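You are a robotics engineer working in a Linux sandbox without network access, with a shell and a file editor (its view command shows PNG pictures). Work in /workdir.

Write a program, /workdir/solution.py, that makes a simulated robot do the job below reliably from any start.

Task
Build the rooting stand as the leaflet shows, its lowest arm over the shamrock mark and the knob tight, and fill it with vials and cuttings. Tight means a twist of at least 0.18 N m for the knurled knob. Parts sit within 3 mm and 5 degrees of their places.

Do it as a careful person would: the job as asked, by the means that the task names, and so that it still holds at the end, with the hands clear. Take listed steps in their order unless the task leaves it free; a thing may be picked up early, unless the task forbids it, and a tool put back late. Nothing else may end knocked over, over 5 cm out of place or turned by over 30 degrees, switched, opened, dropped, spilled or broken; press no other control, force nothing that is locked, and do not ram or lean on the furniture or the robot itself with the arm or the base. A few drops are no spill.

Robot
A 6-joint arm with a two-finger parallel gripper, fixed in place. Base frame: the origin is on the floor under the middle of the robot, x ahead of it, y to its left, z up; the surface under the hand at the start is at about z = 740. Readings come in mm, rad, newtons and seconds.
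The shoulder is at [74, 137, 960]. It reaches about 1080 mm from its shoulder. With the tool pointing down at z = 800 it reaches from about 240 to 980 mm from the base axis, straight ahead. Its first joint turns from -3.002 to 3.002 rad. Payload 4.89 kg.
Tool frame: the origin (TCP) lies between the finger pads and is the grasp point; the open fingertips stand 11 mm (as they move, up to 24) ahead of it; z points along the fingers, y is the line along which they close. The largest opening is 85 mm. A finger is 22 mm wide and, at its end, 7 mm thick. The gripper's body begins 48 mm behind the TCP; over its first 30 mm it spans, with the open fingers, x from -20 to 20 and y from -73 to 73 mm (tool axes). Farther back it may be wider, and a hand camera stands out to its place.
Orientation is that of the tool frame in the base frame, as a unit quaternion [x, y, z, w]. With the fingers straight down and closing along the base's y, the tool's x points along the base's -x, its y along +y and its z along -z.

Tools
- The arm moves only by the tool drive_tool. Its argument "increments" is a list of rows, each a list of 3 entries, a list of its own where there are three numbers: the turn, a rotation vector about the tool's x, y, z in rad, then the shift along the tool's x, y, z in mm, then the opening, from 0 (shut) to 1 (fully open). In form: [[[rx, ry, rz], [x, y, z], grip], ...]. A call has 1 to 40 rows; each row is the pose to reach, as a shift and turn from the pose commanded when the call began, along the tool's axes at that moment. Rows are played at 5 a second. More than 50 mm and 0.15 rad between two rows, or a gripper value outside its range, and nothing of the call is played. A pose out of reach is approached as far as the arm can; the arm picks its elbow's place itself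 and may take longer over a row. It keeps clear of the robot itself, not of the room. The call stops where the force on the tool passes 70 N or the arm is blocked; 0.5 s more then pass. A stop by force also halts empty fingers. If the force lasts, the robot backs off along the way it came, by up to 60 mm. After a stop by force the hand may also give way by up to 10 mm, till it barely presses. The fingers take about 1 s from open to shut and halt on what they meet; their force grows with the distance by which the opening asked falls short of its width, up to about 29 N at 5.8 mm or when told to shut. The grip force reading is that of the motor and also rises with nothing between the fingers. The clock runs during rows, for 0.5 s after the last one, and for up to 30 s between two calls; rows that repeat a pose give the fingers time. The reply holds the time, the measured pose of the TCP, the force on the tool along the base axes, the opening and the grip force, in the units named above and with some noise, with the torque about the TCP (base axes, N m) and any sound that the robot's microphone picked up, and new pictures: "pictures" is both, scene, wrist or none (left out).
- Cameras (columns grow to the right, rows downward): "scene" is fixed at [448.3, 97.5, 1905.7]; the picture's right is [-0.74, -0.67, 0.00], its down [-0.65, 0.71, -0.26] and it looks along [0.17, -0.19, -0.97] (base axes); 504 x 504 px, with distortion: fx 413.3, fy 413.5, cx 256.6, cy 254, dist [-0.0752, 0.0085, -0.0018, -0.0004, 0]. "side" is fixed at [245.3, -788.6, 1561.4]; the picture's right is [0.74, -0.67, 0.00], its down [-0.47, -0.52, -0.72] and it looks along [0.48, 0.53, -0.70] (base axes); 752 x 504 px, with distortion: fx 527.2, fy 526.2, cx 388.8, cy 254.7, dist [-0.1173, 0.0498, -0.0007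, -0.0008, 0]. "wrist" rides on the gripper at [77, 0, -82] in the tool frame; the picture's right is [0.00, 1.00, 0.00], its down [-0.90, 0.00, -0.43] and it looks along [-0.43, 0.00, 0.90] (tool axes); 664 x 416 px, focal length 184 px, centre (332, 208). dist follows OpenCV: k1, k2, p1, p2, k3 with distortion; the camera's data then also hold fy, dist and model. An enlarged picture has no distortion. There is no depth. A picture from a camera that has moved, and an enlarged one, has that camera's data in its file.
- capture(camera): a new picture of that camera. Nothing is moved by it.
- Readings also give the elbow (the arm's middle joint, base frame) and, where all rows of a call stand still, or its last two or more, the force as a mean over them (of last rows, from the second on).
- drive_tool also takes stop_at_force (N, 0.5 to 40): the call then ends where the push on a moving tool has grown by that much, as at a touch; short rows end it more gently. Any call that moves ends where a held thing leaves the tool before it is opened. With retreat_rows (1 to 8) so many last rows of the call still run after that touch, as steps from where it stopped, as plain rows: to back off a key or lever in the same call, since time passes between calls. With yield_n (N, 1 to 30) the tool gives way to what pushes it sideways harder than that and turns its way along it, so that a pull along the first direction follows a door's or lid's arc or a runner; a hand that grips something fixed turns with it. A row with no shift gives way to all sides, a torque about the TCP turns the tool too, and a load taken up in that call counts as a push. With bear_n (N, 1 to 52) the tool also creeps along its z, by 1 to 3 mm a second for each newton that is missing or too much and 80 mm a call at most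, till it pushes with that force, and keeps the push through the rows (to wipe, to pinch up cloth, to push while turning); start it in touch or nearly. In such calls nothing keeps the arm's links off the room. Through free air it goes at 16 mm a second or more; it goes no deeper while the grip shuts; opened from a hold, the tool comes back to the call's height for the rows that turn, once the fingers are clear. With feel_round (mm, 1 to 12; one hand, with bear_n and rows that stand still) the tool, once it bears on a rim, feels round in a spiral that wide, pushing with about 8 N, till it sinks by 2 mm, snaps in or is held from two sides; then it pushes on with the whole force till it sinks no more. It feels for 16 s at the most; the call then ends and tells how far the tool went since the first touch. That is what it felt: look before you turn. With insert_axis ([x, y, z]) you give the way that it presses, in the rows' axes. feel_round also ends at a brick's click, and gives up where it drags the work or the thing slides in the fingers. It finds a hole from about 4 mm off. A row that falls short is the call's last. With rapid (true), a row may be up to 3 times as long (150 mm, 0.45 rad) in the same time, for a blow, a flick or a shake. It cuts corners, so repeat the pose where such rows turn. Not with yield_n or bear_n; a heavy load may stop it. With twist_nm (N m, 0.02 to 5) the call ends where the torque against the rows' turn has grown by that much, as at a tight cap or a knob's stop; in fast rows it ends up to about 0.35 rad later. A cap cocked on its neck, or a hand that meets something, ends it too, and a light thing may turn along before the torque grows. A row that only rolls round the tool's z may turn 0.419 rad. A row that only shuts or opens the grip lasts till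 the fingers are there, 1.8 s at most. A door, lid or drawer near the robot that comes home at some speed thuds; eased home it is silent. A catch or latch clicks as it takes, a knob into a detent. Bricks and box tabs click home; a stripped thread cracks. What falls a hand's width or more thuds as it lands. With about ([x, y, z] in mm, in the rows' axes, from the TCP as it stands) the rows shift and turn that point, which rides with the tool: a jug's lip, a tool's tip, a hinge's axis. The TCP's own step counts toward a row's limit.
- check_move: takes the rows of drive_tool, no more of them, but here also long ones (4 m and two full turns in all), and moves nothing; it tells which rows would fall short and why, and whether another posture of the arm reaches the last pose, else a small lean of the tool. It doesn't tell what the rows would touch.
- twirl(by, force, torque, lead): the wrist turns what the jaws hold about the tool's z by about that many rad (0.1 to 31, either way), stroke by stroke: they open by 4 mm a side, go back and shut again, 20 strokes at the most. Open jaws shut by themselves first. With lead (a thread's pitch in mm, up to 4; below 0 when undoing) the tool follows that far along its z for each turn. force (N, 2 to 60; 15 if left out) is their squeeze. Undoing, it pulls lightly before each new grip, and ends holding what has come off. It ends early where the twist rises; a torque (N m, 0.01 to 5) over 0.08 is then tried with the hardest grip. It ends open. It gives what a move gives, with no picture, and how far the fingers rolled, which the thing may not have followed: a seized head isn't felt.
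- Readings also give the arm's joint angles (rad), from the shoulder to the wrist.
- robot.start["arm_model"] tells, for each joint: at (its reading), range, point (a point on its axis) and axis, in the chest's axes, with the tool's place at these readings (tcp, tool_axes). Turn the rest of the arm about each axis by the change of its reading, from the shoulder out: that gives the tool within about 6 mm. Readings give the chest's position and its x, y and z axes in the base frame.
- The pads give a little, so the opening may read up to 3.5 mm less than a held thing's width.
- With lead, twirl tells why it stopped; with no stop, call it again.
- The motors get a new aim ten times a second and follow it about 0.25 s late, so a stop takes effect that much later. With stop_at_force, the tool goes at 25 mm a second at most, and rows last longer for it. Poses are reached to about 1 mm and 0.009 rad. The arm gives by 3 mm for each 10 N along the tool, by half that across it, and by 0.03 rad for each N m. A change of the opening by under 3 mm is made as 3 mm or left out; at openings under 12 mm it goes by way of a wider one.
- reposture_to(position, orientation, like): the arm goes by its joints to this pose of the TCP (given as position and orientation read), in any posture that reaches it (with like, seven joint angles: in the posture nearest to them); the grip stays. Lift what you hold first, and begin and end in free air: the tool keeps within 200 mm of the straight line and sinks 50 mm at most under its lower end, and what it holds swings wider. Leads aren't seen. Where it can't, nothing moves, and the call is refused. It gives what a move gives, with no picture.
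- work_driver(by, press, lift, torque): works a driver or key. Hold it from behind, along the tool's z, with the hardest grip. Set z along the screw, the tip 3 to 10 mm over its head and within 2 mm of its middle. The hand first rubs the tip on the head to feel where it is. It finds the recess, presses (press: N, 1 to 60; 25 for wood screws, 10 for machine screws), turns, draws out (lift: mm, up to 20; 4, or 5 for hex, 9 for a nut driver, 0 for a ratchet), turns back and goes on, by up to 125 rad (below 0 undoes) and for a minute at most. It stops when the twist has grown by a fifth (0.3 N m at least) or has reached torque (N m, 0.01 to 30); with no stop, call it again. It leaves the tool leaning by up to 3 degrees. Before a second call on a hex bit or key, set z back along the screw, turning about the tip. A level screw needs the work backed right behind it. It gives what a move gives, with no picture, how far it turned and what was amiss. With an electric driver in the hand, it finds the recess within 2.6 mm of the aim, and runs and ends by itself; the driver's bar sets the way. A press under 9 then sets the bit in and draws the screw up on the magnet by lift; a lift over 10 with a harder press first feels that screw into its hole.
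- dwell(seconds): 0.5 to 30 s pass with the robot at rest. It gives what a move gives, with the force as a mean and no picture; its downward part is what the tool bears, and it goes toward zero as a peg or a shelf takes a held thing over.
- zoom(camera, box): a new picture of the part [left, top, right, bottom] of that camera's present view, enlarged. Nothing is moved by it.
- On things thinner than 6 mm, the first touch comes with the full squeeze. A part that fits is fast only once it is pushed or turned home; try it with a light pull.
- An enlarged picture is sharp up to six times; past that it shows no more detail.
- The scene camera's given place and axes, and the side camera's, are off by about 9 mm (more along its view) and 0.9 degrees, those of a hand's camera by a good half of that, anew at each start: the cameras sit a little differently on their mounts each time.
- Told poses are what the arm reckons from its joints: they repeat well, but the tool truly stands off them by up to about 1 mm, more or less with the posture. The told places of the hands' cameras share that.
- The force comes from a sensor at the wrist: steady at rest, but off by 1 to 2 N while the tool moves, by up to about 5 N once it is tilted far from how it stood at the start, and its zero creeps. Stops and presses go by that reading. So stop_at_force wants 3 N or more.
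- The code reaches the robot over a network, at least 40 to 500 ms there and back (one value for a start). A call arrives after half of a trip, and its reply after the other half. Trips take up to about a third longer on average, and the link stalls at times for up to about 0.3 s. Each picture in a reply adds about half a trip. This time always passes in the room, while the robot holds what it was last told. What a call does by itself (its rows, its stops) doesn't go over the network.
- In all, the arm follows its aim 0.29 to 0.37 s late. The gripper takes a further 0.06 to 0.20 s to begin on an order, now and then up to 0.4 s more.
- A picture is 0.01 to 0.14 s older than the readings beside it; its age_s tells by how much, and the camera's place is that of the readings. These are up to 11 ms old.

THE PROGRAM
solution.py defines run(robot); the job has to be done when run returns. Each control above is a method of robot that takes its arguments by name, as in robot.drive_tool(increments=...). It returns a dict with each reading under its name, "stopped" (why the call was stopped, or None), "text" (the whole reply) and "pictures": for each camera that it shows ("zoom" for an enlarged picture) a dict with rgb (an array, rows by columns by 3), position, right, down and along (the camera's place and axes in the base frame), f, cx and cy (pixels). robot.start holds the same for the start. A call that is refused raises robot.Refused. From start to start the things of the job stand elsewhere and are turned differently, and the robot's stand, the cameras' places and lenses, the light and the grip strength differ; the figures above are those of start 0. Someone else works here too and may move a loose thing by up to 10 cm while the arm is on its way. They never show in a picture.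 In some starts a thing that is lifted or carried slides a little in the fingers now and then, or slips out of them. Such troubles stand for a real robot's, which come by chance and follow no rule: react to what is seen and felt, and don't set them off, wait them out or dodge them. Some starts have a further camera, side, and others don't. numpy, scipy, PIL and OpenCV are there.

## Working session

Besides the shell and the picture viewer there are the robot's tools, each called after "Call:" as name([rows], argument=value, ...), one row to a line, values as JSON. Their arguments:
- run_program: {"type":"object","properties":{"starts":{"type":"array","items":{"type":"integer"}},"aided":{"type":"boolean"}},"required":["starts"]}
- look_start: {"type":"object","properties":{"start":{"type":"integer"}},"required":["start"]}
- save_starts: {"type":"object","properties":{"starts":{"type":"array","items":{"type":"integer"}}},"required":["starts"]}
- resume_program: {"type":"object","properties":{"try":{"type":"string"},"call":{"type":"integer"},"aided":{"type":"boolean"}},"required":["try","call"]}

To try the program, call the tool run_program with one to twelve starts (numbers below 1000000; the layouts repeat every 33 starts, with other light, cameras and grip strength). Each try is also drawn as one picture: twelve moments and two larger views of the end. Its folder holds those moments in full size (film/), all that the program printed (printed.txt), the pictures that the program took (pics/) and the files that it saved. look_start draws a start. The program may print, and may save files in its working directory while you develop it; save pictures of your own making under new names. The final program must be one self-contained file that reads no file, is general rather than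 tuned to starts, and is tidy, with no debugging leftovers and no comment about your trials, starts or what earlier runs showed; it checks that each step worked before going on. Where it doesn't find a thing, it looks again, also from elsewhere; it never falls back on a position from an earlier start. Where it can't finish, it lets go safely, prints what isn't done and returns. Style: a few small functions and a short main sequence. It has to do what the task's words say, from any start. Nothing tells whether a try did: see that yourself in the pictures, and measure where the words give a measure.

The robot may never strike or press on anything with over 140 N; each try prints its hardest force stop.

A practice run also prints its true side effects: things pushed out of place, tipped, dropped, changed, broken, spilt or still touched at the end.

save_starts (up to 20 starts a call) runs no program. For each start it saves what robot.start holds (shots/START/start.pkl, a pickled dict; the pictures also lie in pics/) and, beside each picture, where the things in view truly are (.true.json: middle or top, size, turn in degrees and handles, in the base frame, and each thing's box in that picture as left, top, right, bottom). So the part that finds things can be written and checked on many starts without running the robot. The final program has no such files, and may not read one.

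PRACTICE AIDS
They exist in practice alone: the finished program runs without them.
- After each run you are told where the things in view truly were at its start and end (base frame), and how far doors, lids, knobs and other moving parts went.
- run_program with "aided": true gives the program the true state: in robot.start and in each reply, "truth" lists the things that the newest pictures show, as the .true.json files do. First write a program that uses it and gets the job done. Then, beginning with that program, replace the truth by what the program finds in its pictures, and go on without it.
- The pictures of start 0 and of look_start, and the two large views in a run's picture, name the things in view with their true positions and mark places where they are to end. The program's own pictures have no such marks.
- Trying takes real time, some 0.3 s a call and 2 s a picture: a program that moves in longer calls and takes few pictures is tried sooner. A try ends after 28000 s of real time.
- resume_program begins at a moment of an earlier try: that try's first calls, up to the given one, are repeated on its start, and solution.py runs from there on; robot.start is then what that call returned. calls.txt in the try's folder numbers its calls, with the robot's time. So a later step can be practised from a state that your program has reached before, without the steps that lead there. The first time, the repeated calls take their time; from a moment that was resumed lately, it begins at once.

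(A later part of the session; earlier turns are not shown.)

View /workdir/pics/a.png

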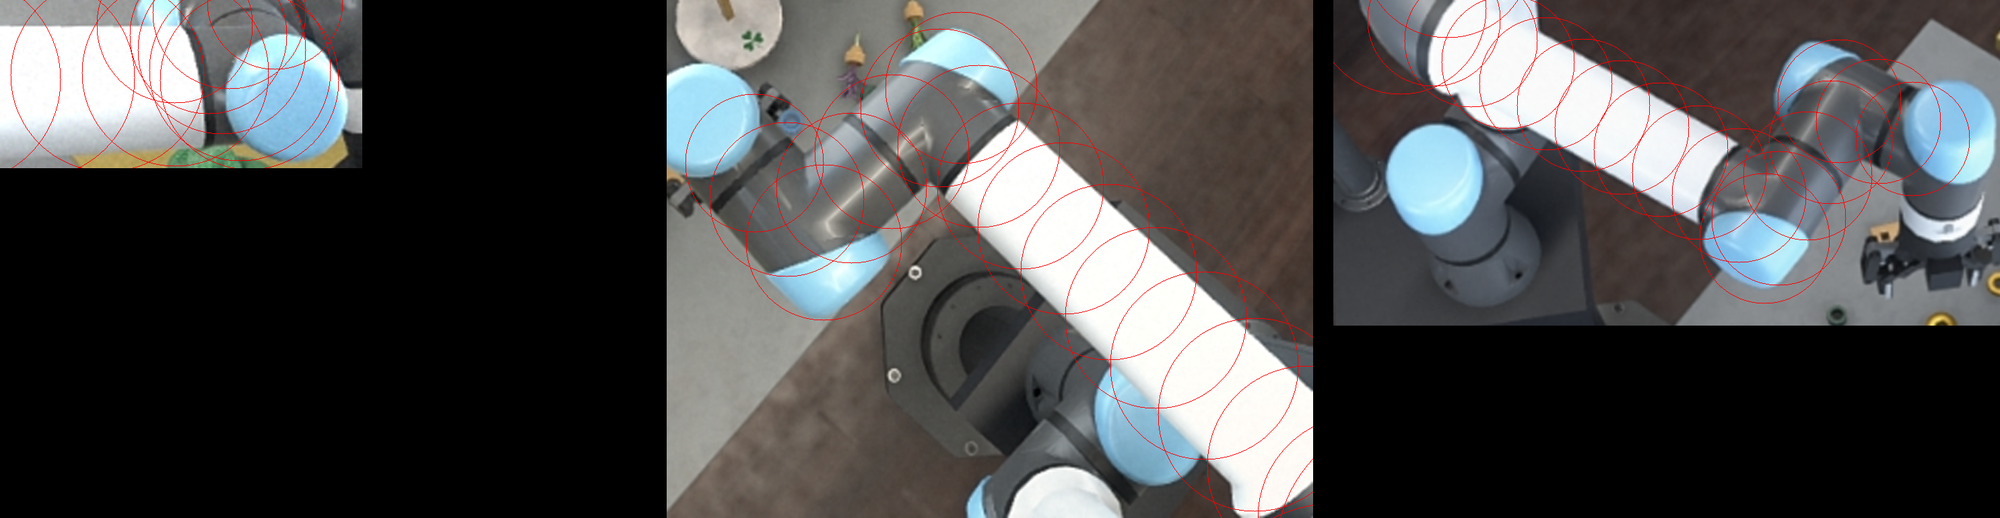

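```bash
cd /workdir && cat mk.sh && wc -l dev/p*.py dev/main*.py && cat dev/p0_dev.py dev/p1_geom.py dev/p2_shapes.py
```

```text
#!/bin/sh
cd /workdir && cat dev/p[0-9]_*.py dev/$1 > solution.py && python3 -m py_compile solution.py && wc -l solution.py
   18 dev/p0_dev.py
  109 dev/p1_geom.py
  126 dev/p2_shapes.py
  230 dev/p3_see.py
  177 dev/p4_find.py
  211 dev/p5_hand.py
  168 dev/p6_bench.py
  128 dev/p7_plan.py
  252 dev/p8_act.py
   16 dev/p9_job.py
   14 dev/main.py
   36 dev/main_exp.py
   14 dev/main_probe.py
   31 dev/main_resume.py
   14 dev/main_survey.py
 1544 total
import pickle, time
_LOG = open('trace.txt', 'w'); _KEPT = []; _T0 = time.time()
def _fmt(x):
    import numpy as np
    if isinstance(x, np.ndarray): return str(np.round(x, 2).tolist())
    if isinstance(x, (float, np.floating)): return '%.2f' % x
    if isinstance(x, (list, tuple)): return '[' + ' '.join(map(_fmt, x)) + ']'
    return str(x)
def trace(*a):
    _LOG.write('%4d ' % (time.time() - _T0) + ' '.join(map(_fmt, a)) + '\n'); _LOG.flush()
def keep(picture, hand):
    import cv2
    d = dict(picture); d['rgb'] = cv2.imencode('.png', picture['rgb'])[1]
    b = globals().get('_BENCH'); n = len(_KEPT); _KEPT.append(0)
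    st = None if b is None else dict(level=b.level, stand=[(t.kind, t.pose) for t in b.stand], loose=[(t.kind, t.pose) for t in b.loose], boards=[(t.kind, t.pose) for t in b.boards or ()])
    with open('views.pkl', 'ab') as f:
        pickle.dump(dict(n=n, pic=d, tool=hand.pose, width=hand.width, mount=hand.camera.mount, grey=hand.camera.grey, load=hand.load and (hand.load.kind, hand.load.pose), state=st), f)
    trace('view', n)
import contextlib
import itertools

import cv2
import numpy as np
from scipy import ndimage
from scipy.spatial import ConvexHull, cKDTree
from scipy.spatial.transform import Rotation

# Lengths are in mm, poses are 4 x 4 matrices in the base frame.
UP = np.array([0.0, 0.0, 1.0])


# ---------------------------------------------------------------- geometry

def turn(axis, degrees):
    """Rotation about the x, y or z axis as a pose; degrees may be an array."""
    angle = np.radians(degrees)
    i, j = {"x": (1, 2), "y": (2, 0), "z": (0, 1)}[axis]
    pose = np.zeros(np.shape(angle) + (4, 4)) + np.eye(4)
    pose[..., i, i] = pose[..., j, j] = np.cos(angle)
    pose[..., j, i], pose[..., i, j] = np.sin(angle), -np.sin(angle)
    return pose


def shift(x=0.0, y=0.0, z=0.0):
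    offset = np.stack(np.broadcast_arrays(x, y, z), -1)
    pose = np.zeros(offset.shape[:-1] + (4, 4)) + np.eye(4)
    pose[..., :3, 3] = offset
    return pose


def screw(vector):
    """Pose from a shift and a rotation vector."""
    pose = shift(*vector[:3])
    pose[:3, :3] = Rotation.from_rotvec(vector[3:]).as_matrix()
    return pose


def unscrew(pose):
    return np.r_[pose[:3, 3], Rotation.from_matrix(pose[:3, :3]).as_rotvec()]


def apply(pose, points):
    return points @ np.swapaxes(pose[..., :3, :3], -1, -2) + pose[..., None, :3, 3]


def pointing(heading, tilt):
    """Tool pointing down, then tilted towards its heading; a positive tilt has the camera on top."""
    return turn("z", heading) @ turn("x", 180) @ turn("y", tilt)


def grid(*axes):
    return [a.ravel() for a in np.meshgrid(*axes, indexing="ij")]


def bearing(vector):
    return np.degrees(np.arctan2(vector[1], vector[0]))


inv, norm = np.linalg.inv, np.linalg.norm


# ---------------------------------------------------------------- the arm

class Kinematics:
    """Closed-form model of the arm in its elbow-up, wrist-down posture."""
    UPPER, FORE, SIDE, WRIST, TOOL = 425.0, 392.0, 134.0, 100.0, 242.0
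    MOUNT = turn("x", -90) @ turn("z", 180)
    LEAST_LIFT = ((20, 30, 45, 80, 110, 125), (-45, -20, -13, -9, 0, 12))

    def __init__(self, start):
        model = start["arm_model"]
        self.shoulder = np.add(start["chest position"], model["point"][0])
        self.low, self.high = np.degrees(np.delete(model["range"], 2, 0)).T + [[4], [-4]]
        self.low[[0, 2, 4]], self.high[[0, 2, 4]] = (-104, 14, 14), (120, 150, 143)

    def joints(self, tool):
        """Joint angles in degrees for tool poses; NaN where out of reach or too near the robot's body."""
        wrist = tool[..., :3, 3] - self.TOOL * tool[..., :3, 2] - self.shoulder
        with np.errstate(invalid="ignore"):
            radial = np.sqrt(wrist[..., 0] ** 2 + wrist[..., 1] ** 2 - self.SIDE ** 2)
            pan = np.degrees(np.arctan2(wrist[..., 1], wrist[..., 0]) - np.arctan2(self.SIDE, radial))
            local = turn("z", -pan) @ tool
            pitch = np.arctan2(-local[..., 0, 2], -local[..., 2, 2])
            swing = np.degrees(np.arccos(local[..., 1, 2]))
            out, up = radial - self.WRIST * np.cos(pitch), wrist[..., 2] + self.WRIST * np.sin(pitch)
            elbow = np.arccos((out ** 2 + up ** 2 - self.UPPER ** 2 - self.FORE ** 2) / (2 * self.UPPER * self.FORE))
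            lift = np.arctan2(out, up) - np.arctan2(self.FORE * np.sin(elbow), self.UPPER + self.FORE * np.cos(elbow))
            lift, elbow, pitch = np.degrees([lift, elbow, pitch])
            rest = turn("x", swing) @ turn("y", -pitch) @ local @ self.MOUNT.T
            roll = np.degrees(np.arctan2(rest[..., 0, 2], rest[..., 0, 0]))
            q = np.stack([pan, lift, elbow, lift + elbow - pitch, swing, roll], -1)
            valid = ((q > self.low) & (q < self.high)).all(-1) & (lift > np.interp(pan, *self.LEAST_LIFT))
        valid &= norm(tool[..., :2, 3] - self.shoulder[:2], axis=-1) > 235
        return np.where(valid[..., None], q, np.nan)

    def strain(self, q):
        """A cost that grows as joints near their ends."""
        return (np.clip(1 - np.minimum(q - self.low, self.high - q) / 20, 0, 1) ** 2).sum(-1)

    def frames(self, q):
        """Poses of the forearm's end, the wrist link and the tool."""
        fore = (shift(*self.shoulder) @ turn("z", q[..., 0]) @ turn("y", q[..., 1]) @ shift(z=self.UPPER)
                @ turn("y", q[..., 2]) @ shift(z=self.FORE))
        link = fore @ shift(y=self.SIDE) @ turn("y", -q[..., 3])
        tool = (link @ shift(x=self.WRIST) @ turn("x", -q[..., 4]) @ turn("y", q[..., 5])
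                @ shift(y=self.TOOL) @ self.MOUNT)
        return fore, link, tool


# ---------------------------------------------------------------- the things

def circle(radius, z, x=0.0, first=0, last=360):
    angle = np.radians(np.arange(first, last + 1e-6, 10))
    return np.c_[x + radius * np.cos(angle), radius * np.sin(angle), np.full(len(angle), z)]


def oblong(half_x, half_y, z):
    return np.array([[1, 1, 0], [-1, 1, 0], [-1, -1, 0], [1, -1, 0], [1, 1, 0]]) * [half_x, half_y, 0] + [0.0, 0.0, z]


def lathe(*profile):
    return [circle(radius, z) for radius, z in profile]


def along(loop, spacing):
    """Evenly spaced points on a closed loop, and the loop's direction at each."""
    sides = np.diff(loop, axis=0)
    ends = np.cumsum(norm(sides, axis=1))
    count = int(np.clip(ends[-1] / spacing, 8, 120))
    way = (np.arange(count) + 0.5) * ends[-1] / count
    k = np.searchsorted(ends, way)
    heading = sides[k] / norm(sides[k], axis=1, keepdims=True)
    return loop[k + 1] - heading * (ends[k] - way)[:, None], heading


class Solid:
    """A convex piece of a thing, in one colour; a crisp one has a true outline."""

    def __init__(self, colour, loops, crisp=True):
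        self.colour, self.crisp, self.corners = colour, crisp, np.vstack(loops)
        self.faces = np.unique(ConvexHull(self.corners).equations.round(4), axis=0)
        self.low, self.high = self.corners.min(0), self.corners.max(0)

    def depth(self, points):
        """How far inside the points lie; negative outside."""
        return -(points @ self.faces[:, :3].T + self.faces[:, 3]).max(-1)

    def crossing(self, eye, points, margin):
        """Where the rays from eye enter the solid, 1 being at the points; infinite for a miss."""
        rate = (points - eye) @ self.faces[:, :3].T
        with np.errstate(divide="ignore", invalid="ignore"):
            reach = (margin - self.faces[:, :3] @ eye - self.faces[:, 3]) / rate
        enter, leave = np.where(rate < 0, reach, 0).max(1), np.where(rate >= 0, reach, np.inf).min(1)
        return np.where(enter < leave, enter, np.inf)

    def filling(self, spacing):
        """Points spread through the solid and over its surface."""
        steps = np.maximum(np.ceil((self.high - self.low) / spacing).astype(int), 1) + 1
        points = np.stack(grid(*map(np.linspace, self.low, self.high, steps)), -1)
        points = points[self.depth(points) > -0.7 * spacing]
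        for _ in range(3):
            beyond = points @ self.faces[:, :3].T + self.faces[:, 3]
            points = points - np.maximum(beyond.max(1), 0)[:, None] * self.faces[beyond.argmax(1), :3]
        return points


class Shape:
    """Solids and holes in a thing's own frame: z up, the origin under its middle."""

    def __init__(self, solids, holes=(), spacing=3.0):
        self.solids, self.holes, self.colour = solids, holes, solids[0].colour
        self.cloud = np.vstack([solid.filling(spacing) for solid in solids])
        self.low, self.high = self.cloud.min(0), self.cloud.max(0)
        self.middle, self.radius = (self.low + self.high) / 2, norm(self.high - self.low) / 2


def ring(colour, bore, *profile):
    return Shape([Solid(colour, lathe(*profile))], [lathe((bore, 1), (bore, profile[-1][1] - 1))])


def cutting(colour):
    return Shape([Solid("oak", lathe((13, 0), (13, 13.5))), Solid("oak", lathe((7, -11), (9.2, 0))),
                  Solid("stem", lathe((2, -33), (2, -11))),
                  Solid(colour, lathe((3, 14), (20, 40), (22, 58), (10, 68)), crisp=False)])


def arm_outline(z):
    return np.vstack([circle(17.7, z, 75, -90, 90), oblong(17.5, 17.9, z)[1:3]])


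def shamrock_leaf(direction):
    lobes = [circle(3.8, z, 11.7) + [0, y, 0] for y in (-3.7, 3.7) for z in (26, 26.1)] + [[[2, 0, 26]]]
    return Solid("green", [apply(shift(49) @ turn("z", direction), np.vstack(lobes))])


SHAPES = {
    "foot": Shape([Solid("marble", lathe((75, 0), (75, 23), (72, 26))),
                   Solid("post", [oblong(6, 6, 26), oblong(6, 6, 175.5), oblong(4, 4, 181.5)]),
                   Solid("post", lathe((4, 181.5), (4, 194.5), (3, 195.5))),
                   *map(shamrock_leaf, (68, 180, -68))], spacing=4.0),
    "collar": ring("brass", 9.7, (22, 0), (22, 6.5), (19, 9.5), (15, 11.3), (10, 12)),
    "washer": ring("brass", 9.6, (14.7, 0), (15.7, 1), (15.7, 8), (14.7, 9)),
    "sleeve": ring("green", 9, (13, 0), (14, 1), (14, 39), (13, 40)),
    "spacer": ring("green", 9, (13, 0), (14, 1), (14, 15), (13, 16)),
    "knob": Shape([Solid("green", lathe((15.3, 0), (15.3, 17), (11, 21), (4, 22)))]),
    "arm": Shape([Solid("oak", [arm_outline(0), arm_outline(12)])],
                 [[oblong(6.5, 6.5, 0.5), oblong(6.5, 6.5, 11.5)], [circle(12.7, 0.5, 75), circle(12.7, 11.5, 75)]]),
    "vial": Shape([Solid("blue", lathe((15, 60), (15, 72))), Solid("blue", lathe((10.3, 0), (13, 60)))]),
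    "spider": cutting("leaf"),
    "purple": cutting("purple"),
    "tall rack": Shape([Solid("wood", [oblong(130, 28, 0), oblong(130, 28, 42)])], spacing=5.0),
    "low rack": Shape([Solid("wood", [oblong(117.5, 28, 0), oblong(117.5, 28, 32)])], spacing=5.0),
    "leaflet": Shape([Solid("paper", [apply(turn("y", -30) @ shift(z=148.5) @ turn("y", 90), oblong(148.5, 210, z))
                                      for z in (0, -3)])], spacing=8.0),
}
CUTTINGS = ("spider", "purple")


class Thing:
    def __init__(self, kind, pose):
        self.kind, self.shape, self.pose, self.support = kind, SHAPES[kind], pose, 0.0

    @property
    def middle(self):
        return apply(self.pose, self.shape.middle)[0]

    @property
    def cloud(self):
        return apply(self.pose, self.shape.cloud)

    def depth(self, points):
        """How far inside the thing's main solid the points lie."""
        return self.shape.solids[0].depth(apply(inv(self.pose), points))
```

```bash
cd /workdir && cat dev/p3_see.py dev/p4_find.py
```

```text
# ---------------------------------------------------------------- seeing

# Hue, its tolerance and the least saturation, all measured against the table's grey.
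COLOURS = {"brass": (-78, 13, 0.30), "post": (-62, 34, 0.13), "wood": (-55, 17, 0.16), "oak": (-57, 15, 0.16),
           "green": (-150, 28, 0.13), "blue": (137, 35, 0.13), "leaf": (-110, 25, 0.20), "stem": (-102, 30, 0.14),
           "purple": (48, 42, 0.12)}
# The least lightness of what has no colour.
WHITES = {"table": -0.8, "paper": 0.05, "marble": 0.2}


def ramp(value, middle, width):
    return np.clip((value - middle) / width + 0.5, 0, 1)


def tint(rgb):
    level = np.log(rgb + np.float32(4))
    return np.stack([level[..., 0] - level[..., 1], level[..., 2] - level[..., 1], level[..., 1]], -1)


class Camera:
    """The hand camera's place on the tool, and how it sees the table's grey."""

    def __init__(self):
        self.mount = shift(76.7, 0, -81.6) @ turn("y", -25.5) @ turn("z", 90)
        self.grey = np.array([0.0, 0.0, 4.8])


class View:
    """A picture with the tool's pose and the fingers' opening at that moment."""

    def __init__(self, picture, camera, tool, width):
        self.rgb = cv2.GaussianBlur(picture["rgb"], (0, 0), 0.9)
        self.focal, self.centre = picture["f"], np.array([picture["cx"], picture["cy"]])
        self.camera, self.tool, self.gripper = camera, tool, gripper_solids(width)

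    @property
    def pose(self):
        return self.tool @ self.camera.mount

    def project(self, points):
        """Pixels and depths of points."""
        local = (points - self.pose[:3, 3]) @ self.pose[:3, :3]
        depth = np.maximum(local[..., 2], 1)
        return self.focal * local[..., :2] / depth[..., None] + self.centre + PIXEL_ORIGIN, depth

    def shows(self, points):
        """Which points lie in the picture and clear of the gripper."""
        pixels, depth = self.project(points)
        shown = (depth > 20) & ((pixels > 4) & (pixels < np.subtract(self.rgb.shape[1::-1], 5))).all(-1)
        for solid in self.gripper:
            corners = self.project(apply(self.tool, solid.corners))[0]
            sides = ConvexHull(corners).equations
            shown[shown] = (pixels[shown] @ sides[:, :2].T + sides[:, 2]).max(-1) > 0
        return shown

    def sample(self, points):
        pixels = self.project(points)[0].astype(np.float32)
        return cv2.remap(self.rgb, pixels, None, cv2.INTER_LINEAR, borderMode=cv2.BORDER_REPLICATE).astype(np.float32)

    def likeness(self, rgb, colour):
        """From 0 to 1: how well pixels match a named colour."""
        red, blue, light = np.moveaxis(tint(rgb) - self.camera.grey, -1, 0)
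        saturation = np.hypot(red, blue)
        if colour in WHITES:
            return ramp(-saturation, -0.17, 0.1) * ramp(light, WHITES[colour], 0.3)
        hue, tolerance, least = COLOURS[colour]
        off = (np.degrees(np.arctan2(blue, red)) - hue + 180) % 360 - 180
        like = ramp(saturation, least, 0.8 * least) * ramp(-abs(off), -tolerance, 0.6 * tolerance)
        return like * (0.5 + 0.5 * ramp(light / 0.2 - off / 6, -0.5, 1.2)) if colour == "oak" else like


PIXEL_ORIGIN = -0.5


def fingertip(width):
    """How far the fingertips stand ahead of the TCP."""
    return np.sqrt(57.15 ** 2 - (width / 2 - 5.1) ** 2) - 32.6


def gripper_solids(width):
    """The two fingers and the palm."""
    tip = fingertip(width)
    return [Solid("", [oblong(13, 5, tip + 2) + [0, side * (width / 2 + 4.2), 0],
                       oblong(15, 10, tip - 45) + [0, side * (width / 2 + 9.2), 0],
                       oblong(22, 25, -60) + [0, side * (width / 4 + 36), 0]])
            for side in (-1, 1)] + [Solid("", [oblong(22, 45, -46), oblong(30, 45, -80)])]


def contours(shape, eye):
    """Loops that bound a shape seen from eye: each piece's points, outward normals and solid."""
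    towards = shape.middle - eye
    across = np.linalg.svd(towards[None])[2][1:]
    pieces = []
    for solid in shape.solids:
        if solid.crisp:
            rays = solid.corners - eye
            flat = rays @ across.T / np.maximum(rays @ towards, 1)[:, None] * 1e5
            hull = cv2.convexHull(flat.astype(np.float32), returnPoints=False)[:, 0]
            pieces.append((solid.corners[np.r_[hull, hull[0]]], solid, None))
    for near, far in shape.holes:
        pieces += [(near, shape.solids[0], far), (far, shape.solids[0], near)]
    for loop, solid, other in pieces:
        points, heading = along(loop, 2.0)
        normals = np.cross(heading, points - eye)
        normals /= np.maximum(norm(normals, axis=1, keepdims=True), 1e-6)
        outward = np.sign(((points - loop.mean(0)) * normals).sum(1, keepdims=True))
        normals *= outward if other is None else -outward
        keep = abs((heading * (points - eye)).sum(1)) < 0.97 * norm(points - eye, axis=1)
        if solid.colour == "marble":
            keep &= points[:, 2] > 22
        if other is not None:
            through = eye + (points - eye) * (other[0, 2] - eye[2]) / (points[:, 2:] - eye[2])
            keep &= np.array([cv2.pointPolygonTest(other[:, :2].astype(np.float32), p, True) > -0.05
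                              for p in through[:, :2]])
        for piece in shape.solids:
            if piece is not solid:
                alike = piece.colour == solid.colour
                keep &= piece.crossing(eye, points, 0.5 if alike else -0.1) > (1e6 if alike else 1)
        yield points[keep], normals[keep], solid


def unhidden(view, points, others):
    """Which points no other thing hides."""
    eye, clear = view.pose[:3, 3], view.shows(points)
    for other in others:
        rays, towards = points[clear] - eye, other.middle - eye
        near = clear.copy()
        near[clear] = (rays @ towards) ** 2 > (towards @ towards - other.shape.radius ** 2) * (rays ** 2).sum(1)
        if near.any():
            local = apply(inv(other.pose), np.vstack([eye, points[near]]))
            clear[near] = np.min([solid.crossing(local[0], local[1:], 0.7) for solid in other.shape.solids], 0) > 1
    return clear


def find_edges(view, points, normals, colour, reach):
    """How far out along the normals the colour ends, how sure that is, and a pixel's size."""
    pixel = view.project(points)[1] / view.focal
    step = np.maximum(reach / 9, 0.8 * pixel)
    offsets = np.arange(-13, 14) * step[:, None]
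    rgb = view.sample(points[:, None] + offsets[..., None] * normals[:, None])
    like = view.likeness(rgb, colour)
    slope = norm(rgb[:, 4:-2] - rgb[:, 2:-4], axis=-1)
    inside, outside = np.maximum(like[:, :-6], like[:, 1:-5]), np.minimum(like[:, 6:], like[:, 5:-1])
    gate = inside * (1 - (0.85 if colour in ("wood", *WHITES) else 1) * outside)
    window = np.exp(-0.5 * (offsets[:, 3:-3] / np.maximum(reach, 2.5 * pixel)[:, None]) ** 2)
    rows, best = np.arange(len(points)), (np.sqrt(slope) * gate * window)[:, 1:-1].argmax(1) + 1
    before, at, after = (slope[rows, best + k] for k in (-1, 0, 1))
    fraction = np.clip(0.5 * (after - before) / np.maximum(2 * at - before - after, 1e-3), -0.7, 0.7)
    return (best - 10 + fraction) * step, ramp(gate[rows, best], 0.25, 0.5) * ramp(at, 5, 6), pixel


def measure(thing, view, others, reach):
    """The thing's expected outline in a view against the picture: points, normals, offsets, sureness, pixel size."""
    found = [np.zeros((0, 9))]
    if view.project(thing.middle)[1] > 20:
        for points, normals, solid in contours(thing.shape, apply(inv(thing.pose), view.pose[:3, 3])[0]):
            points, normals = apply(thing.pose, points), normals @ thing.pose[:3, :3].T
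            seen = unhidden(view, points, others)
            if seen.any():
                edges = find_edges(view, points[seen], normals[seen], solid.colour, reach)
                found.append(np.column_stack([points[seen], normals[seen], *edges]))
    found = np.vstack(found)
    return found[:, :3], found[:, 3:6], *found[:, 6:].T


def leverage(frame, points, normals):
    """How far small shifts and turns about a frame's axes move points along their normals."""
    normals = normals @ frame[:3, :3]
    return np.c_[normals, np.cross(apply(inv(frame), points), normals)]


def solve(rows, offsets, sure, pixel, reach, slack, moved):
    """Robust least squares for the step that explains the offsets, held back by slack."""
    noise, step = 4 * np.hypot(0.5 * pixel, 0.1), np.zeros(len(slack))
    for scale in (0.7, 0.35, 0.2):
        misfit = (offsets - rows @ step) / np.maximum(scale * reach, 0.35 * noise)
        weighted = rows.T * sure / (1 + misfit ** 2) ** 2 / noise ** 2
        step = np.linalg.solve(weighted @ rows + np.diag(slack ** -2), weighted @ offsets - moved / slack ** 2)
    return step


def agreement(offsets, sure, pixel):
    return (sure * np.exp(-0.5 * (offsets / np.hypot(pixel, 0.5)) ** 2)).sum() / max(len(sure), 25)


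def support(thing, view, others):
    """From 0 to 1: how well one view shows a thing where it is thought to be."""
    return agreement(*measure(thing, view, [other for other in others if other is not thing], 1.5)[2:])


def fit(thing, views, slack, others=(), reaches=(8, 4, 2, 1), riders=(), held=False):
    """Moves a thing, and what rides on it, until the outlines match the views; the match is its support.

    slack tells how freely it may shift (mm) and turn (degrees) about its middle, along the base's axes.
    For a held thing these are the tool's axes, and its pose is the one in the last view.
    """
    slack, moved, group = np.r_[slack[:3], np.radians(slack[3:])], np.zeros(6), (thing, *riders)
    for reach in (*reaches, reaches[-1]):
        frame, found = shift(*thing.middle), []
        if held:
            frame[:3, :3] = views[-1].tool[:3, :3]
        for view, part in itertools.product(views, group):
            carry = view.tool @ inv(views[-1].tool) if held else np.eye(4)
            screens = [other for other in dict.fromkeys((*others, *group)) if other is not part]
            points, normals, *edges = measure(Thing(part.kind, carry @ part.pose), view, screens, reach)
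            found.append(np.column_stack([leverage(carry @ frame, points, normals), *edges]))
        found = np.vstack(found)
        step = solve(found[:, :6], *found[:, 6:].T, reach, slack, moved)
        moved += step
        for part in group:
            part.pose = frame @ screw(step) @ inv(frame) @ part.pose
    thing.support = agreement(*found[:, 6:].T)
    return thing


def calibrate(camera, foot, views):
    """Finds the camera's true place on the tool together with the foot's pose."""
    slack, moved = np.r_[[8] * 3, [0.02] * 3, 30, 30, 3, 1e-4, 1e-4, 0.5], np.zeros(12)
    for reach in (16, 12, 8, 5, 3, 2, 1, 1):
        found = []
        for view in views:
            points, normals, *edges = measure(foot, view, (), reach)
            found.append(np.column_stack([-leverage(view.pose, points, normals),
                                          leverage(foot.pose, points, normals), *edges]))
        found = np.vstack(found)
        step = solve(found[:, :12], *found[:, 12:].T, reach, slack, moved)
        camera.mount, foot.pose, moved = camera.mount @ screw(step[:6]), foot.pose @ screw(step[6:]), moved + step
    foot.support = agreement(*found[:, 12:].T)


# ---------------------------------------------------------------- finding things

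# The ways in which each kind can rest on a table, as tilts of its axis.
RESTS = {"foot": (0,), "tall rack": (0,), "low rack": (0,), "arm": (0,), "collar": (0, 180), "washer": (0,), "sleeve": (0, 90),
         "spacer": (0, 90), "knob": (0, 90, 180), "vial": (0, 87)}
ON_TABLE = (15, 15, 0.3, 0.3, 0.3, 15)
CELL = 3.0


def vote(views, points, colour, screens=()):
    """The share of the views that show a colour at the points."""
    total, count = np.zeros((2, *points.shape[:-1]), np.float32)
    for view in views:
        shown = unhidden(view, points, screens)
        if shown.any():
            total[shown] += view.likeness(view.sample(points)[shown], colour)
            count += shown
    return total / np.maximum(count, min(2, len(views)))


class Patch:
    """A square of the table's plane as some views show it."""

    def __init__(self, views, centre, radius, level, screens=()):
        steps = np.arange(-radius, radius, CELL)
        self.views, self.level, self.screens = views, level, screens
        self.points = np.stack(np.broadcast_arrays(centre[0] + steps, centre[1] + steps[:, None], level), -1)
        self.grey = vote(views, self.points, "table", screens)
        self.table = ndimage.uniform_filter(self.grey, int(150 / CELL)) > 0.2

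    def votes(self, colour, height):
        return vote(self.views, self.points + height * UP, colour, self.screens)

    def peaks(self, answers, least):
        """Places on the table where a stack of answers peaks, each with the layer that peaks there."""
        best = answers.max(0) * self.table
        tops = np.argwhere((best == ndimage.maximum_filter(best, int(33 / CELL))) & (best > least))
        return [(self.points[i, j], answers[:, i, j].argmax()) for i, j in tops[np.argsort(-best[tuple(tops.T)])[:10]]]


def stencil(points):
    """A filter that answers to a patch with this outline."""
    half = int(abs(points[:, :2]).max() / CELL) + 4
    patch = np.zeros((2 * half + 1,) * 2, np.uint8)
    cv2.fillConvexPoly(patch, cv2.convexHull(np.round(points[:, :2] / CELL + half).astype(np.int32)), 1)
    border = cv2.dilate(patch, np.ones((5, 5), np.uint8)) - patch
    return patch / patch.sum() - border / border.sum()


def resting(kind, tilt):
    """The pose of a thing that rests at a tilt with its middle over the origin; leaves give way."""
    shape = SHAPES[kind]
    pose = turn("y", tilt) @ shift(*-shape.middle)
    return shift(z=-min(apply(pose, solid.corners)[:, 2].min() for solid in shape.solids if solid.crisp)) @ pose


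def guess_resting(kind, patch):
    """Rough poses for things of a kind that rest on the table."""
    shape = SHAPES[kind]
    for tilt in RESTS[kind]:
        rest = resting(kind, tilt)
        body = apply(rest, shape.solids[0].corners if tilt % 180 == 0 else shape.cloud)
        votes = patch.votes(shape.colour, 0.8 * body[:, 2].max())
        yaws = range(0, 180, 10) if shape.high[0] > 80 or tilt % 180 else [0]
        answers = np.array([cv2.filter2D(votes, -1, stencil(apply(turn("z", yaw), body))) for yaw in yaws])
        for place, k in patch.peaks(answers, 0.3):
            for spin in (0, 180) if kind == "arm" or (tilt % 180 and kind in ("vial", "knob")) else (0,):
                yield Thing(kind, shift(*place) @ turn("z", yaws[k] + spin) @ rest)


def guess_cuttings(kind, patch):
    """Rough poses for cuttings in any position: leaves first, then the cork and stem that go with them."""
    colour, heights, views = SHAPES[kind].solids[-1].colour, range(12, 110, 16), patch.views
    votes = np.array([patch.votes(colour, height) ** 2 for height in heights])
    answers = ndimage.gaussian_filter(votes, (0, 2, 2)) - ndimage.gaussian_filter(votes, (0, 8, 8))
    yaw, tilt = np.array([(yaw, tilt) for tilt in range(0, 121, 8)
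                          for yaw in np.linspace(0, 360, 1 + int(45 * np.sin(np.radians(tilt))), endpoint=False)]).T
    turns = turn("z", yaw) @ turn("y", tilt)
    cork = np.vstack([circle(9, -3)[:-1:6], circle(9, 3)[3::6], np.outer([-12, 0], UP)])
    stem, leaves = np.outer(np.arange(-36, -19, 4), UP), np.outer(np.arange(18, 50, 4), UP)
    for place, k in patch.peaks(answers, 0.12):
        poses = np.vstack([shift(*place + heights[k] * UP) @ turns @ shift(z=-way) for way in (24, 32, 40, 48)])
        poses = poses[poses[:, 2, 3] > patch.level + 8]
        for _ in range(2):
            corks = vote(views, apply(poses, cork), "oak", patch.screens).mean(1)
            scores = (corks ** 2 + 0.4 * vote(views, apply(poses, stem), "stem", patch.screens).mean(1)
                      + 0.4 * vote(views, apply(poses, leaves), colour, patch.screens).mean(1))
            best = poses[scores.argmax()]
            near = turns[turns[:, :3, 2] @ best[:3, 2] > 0.9]
            poses = np.vstack([shift(*best[:3, 3] + offset) @ near for offset in itertools.product((-4, 0, 4), repeat=3)])
        yield Thing(kind, best @ shift(z=-7))


def landmarks(views):
    """Places of the features that two views have in common."""
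    sift, marks, found = cv2.SIFT_create(1500, contrastThreshold=0.02), [], [np.zeros((0, 3))]
    for view in views:
        keys, codes = sift.detectAndCompute(cv2.cvtColor(view.rgb, cv2.COLOR_RGB2GRAY), None)
        if len(keys) > 2:
            rays = np.insert((cv2.KeyPoint_convert(keys) - view.centre - PIXEL_ORIGIN) / view.focal, 2, 1, axis=1)
            marks.append((view.pose[:3, 3], rays @ view.pose[:3, :3].T / norm(rays, axis=1, keepdims=True), codes))
    for (eye, rays, codes), (other_eye, other_rays, other_codes) in itertools.combinations(marks, 2):
        pairs = [(a.queryIdx, a.trainIdx) for a, b in cv2.BFMatcher().knnMatch(codes, other_codes, 2)
                 if a.distance < 0.8 * b.distance]
        first, second = np.array(pairs, int).reshape(-1, 2).T
        across, between = np.cross(rays[first], other_rays[second]), other_eye - eye
        sine = norm(across, axis=1) + 1e-9
        way = (np.cross(between, other_rays[second]) * across).sum(1) / sine ** 2
        meet = (sine > 0.15) & (abs(across @ between) < 2 * sine) & (way > 100)
        found.append((eye + rays[first] * way[:, None])[meet])
    return np.vstack(found)


def find_leaflet(views, level):
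    """The leaning board that carries most of the features above the table, or None."""
    points, best = landmarks(views) - level * UP, np.zeros((0, 3))
    points = points[(points[:, 2] > 30) & (points[:, 2] < 260)]
    for yaw in range(360):
        lean = turn("z", yaw) @ turn("y", -30)
        local = points @ lean[:3, :3]
        for axis, extent in ((0, 8), (1, 390)) if len(local) else ():
            local = local[np.argsort(local[:, axis])]
            ends = np.searchsorted(local[:, axis], local[:, axis] + extent)
            first = (ends - np.arange(len(ends))).argmax()
            local = local[first:ends[first]]
        if len(local) > len(best):
            best, facing = local, yaw
    if len(best) < 20:
        return None
    place = shift(np.median(best[:, 0]) / np.cos(np.radians(30)), np.percentile(best[:, 1], (1, 99)).mean(), level)
    return fit(Thing("leaflet", turn("z", facing) @ place), views, (2, 30, 0.3, 0.3, 0.3, 1), reaches=(30, 20, 10))


def find_foot(patch, stand=()):
    """The foot's best match on a patch; stand is the foot as last seen, with the parts on it."""
    marks = [("green", [solid.corners.mean(0) for solid in SHAPES["foot"].solids[-3:]])]
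    marks += [("oak", apply(inv(stand[0].pose) @ part.pose, np.outer((30, 40, 50), (1, 0, 0)) + 12 * UP))
              for part in stand if part.kind == "arm"]
    feet = []
    for foot in guess_resting("foot", patch):
        poses = foot.pose @ turn("z", np.arange(0, 360, 3))
        scores = sum(vote(patch.views, apply(poses, np.array(points)), colour).mean(1) for colour, points in marks)
        foot.pose = poses[scores.argmax()]
        riders = [Thing(part.kind, foot.pose @ inv(stand[0].pose) @ part.pose) for part in stand[1:]]
        feet.append(fit(foot, patch.views, ON_TABLE, patch.screens, (12, 8, 4, 2, 1), riders))
    return max(feet, key=lambda foot: foot.support, default=None)


def slack_of(kind):
    return ON_TABLE if kind in RESTS else (8, 8, 8, 15, 15, 15)


def clash(thing, other):
    """Whether two things would take up the same room."""
    if norm(thing.middle - other.middle) > thing.shape.radius + other.shape.radius:
        return False
    for first, second in ((thing, other), (other, thing)):
        corners = first.shape.solids[0].corners
        if (second.depth(apply(first.pose, (corners + corners.mean(0)) / 2)) > 0.5).mean() > 0.15:
            return True
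    return False


def detect(kinds, patch, known):
    """The things of these kinds on a patch that are not known yet, the best matches first."""
    guesses = []
    for kind in kinds:
        for thing in (guess_resting if kind in RESTS else guess_cuttings)(kind, patch):
            if not any(clash(thing, other) for other in known):
                guesses.append(fit(thing, patch.views, slack_of(kind), known, reaches=(10, 5, 2, 1)))
    found = []
    for thing in sorted(guesses, key=lambda guess: 0.12 * (guess.pose[2, 2] < -0.9) - guess.support):
        if thing.support > 0.45 and not any(clash(thing, other) for other in (*known, *found)):
            found.append(thing)
    return found
```

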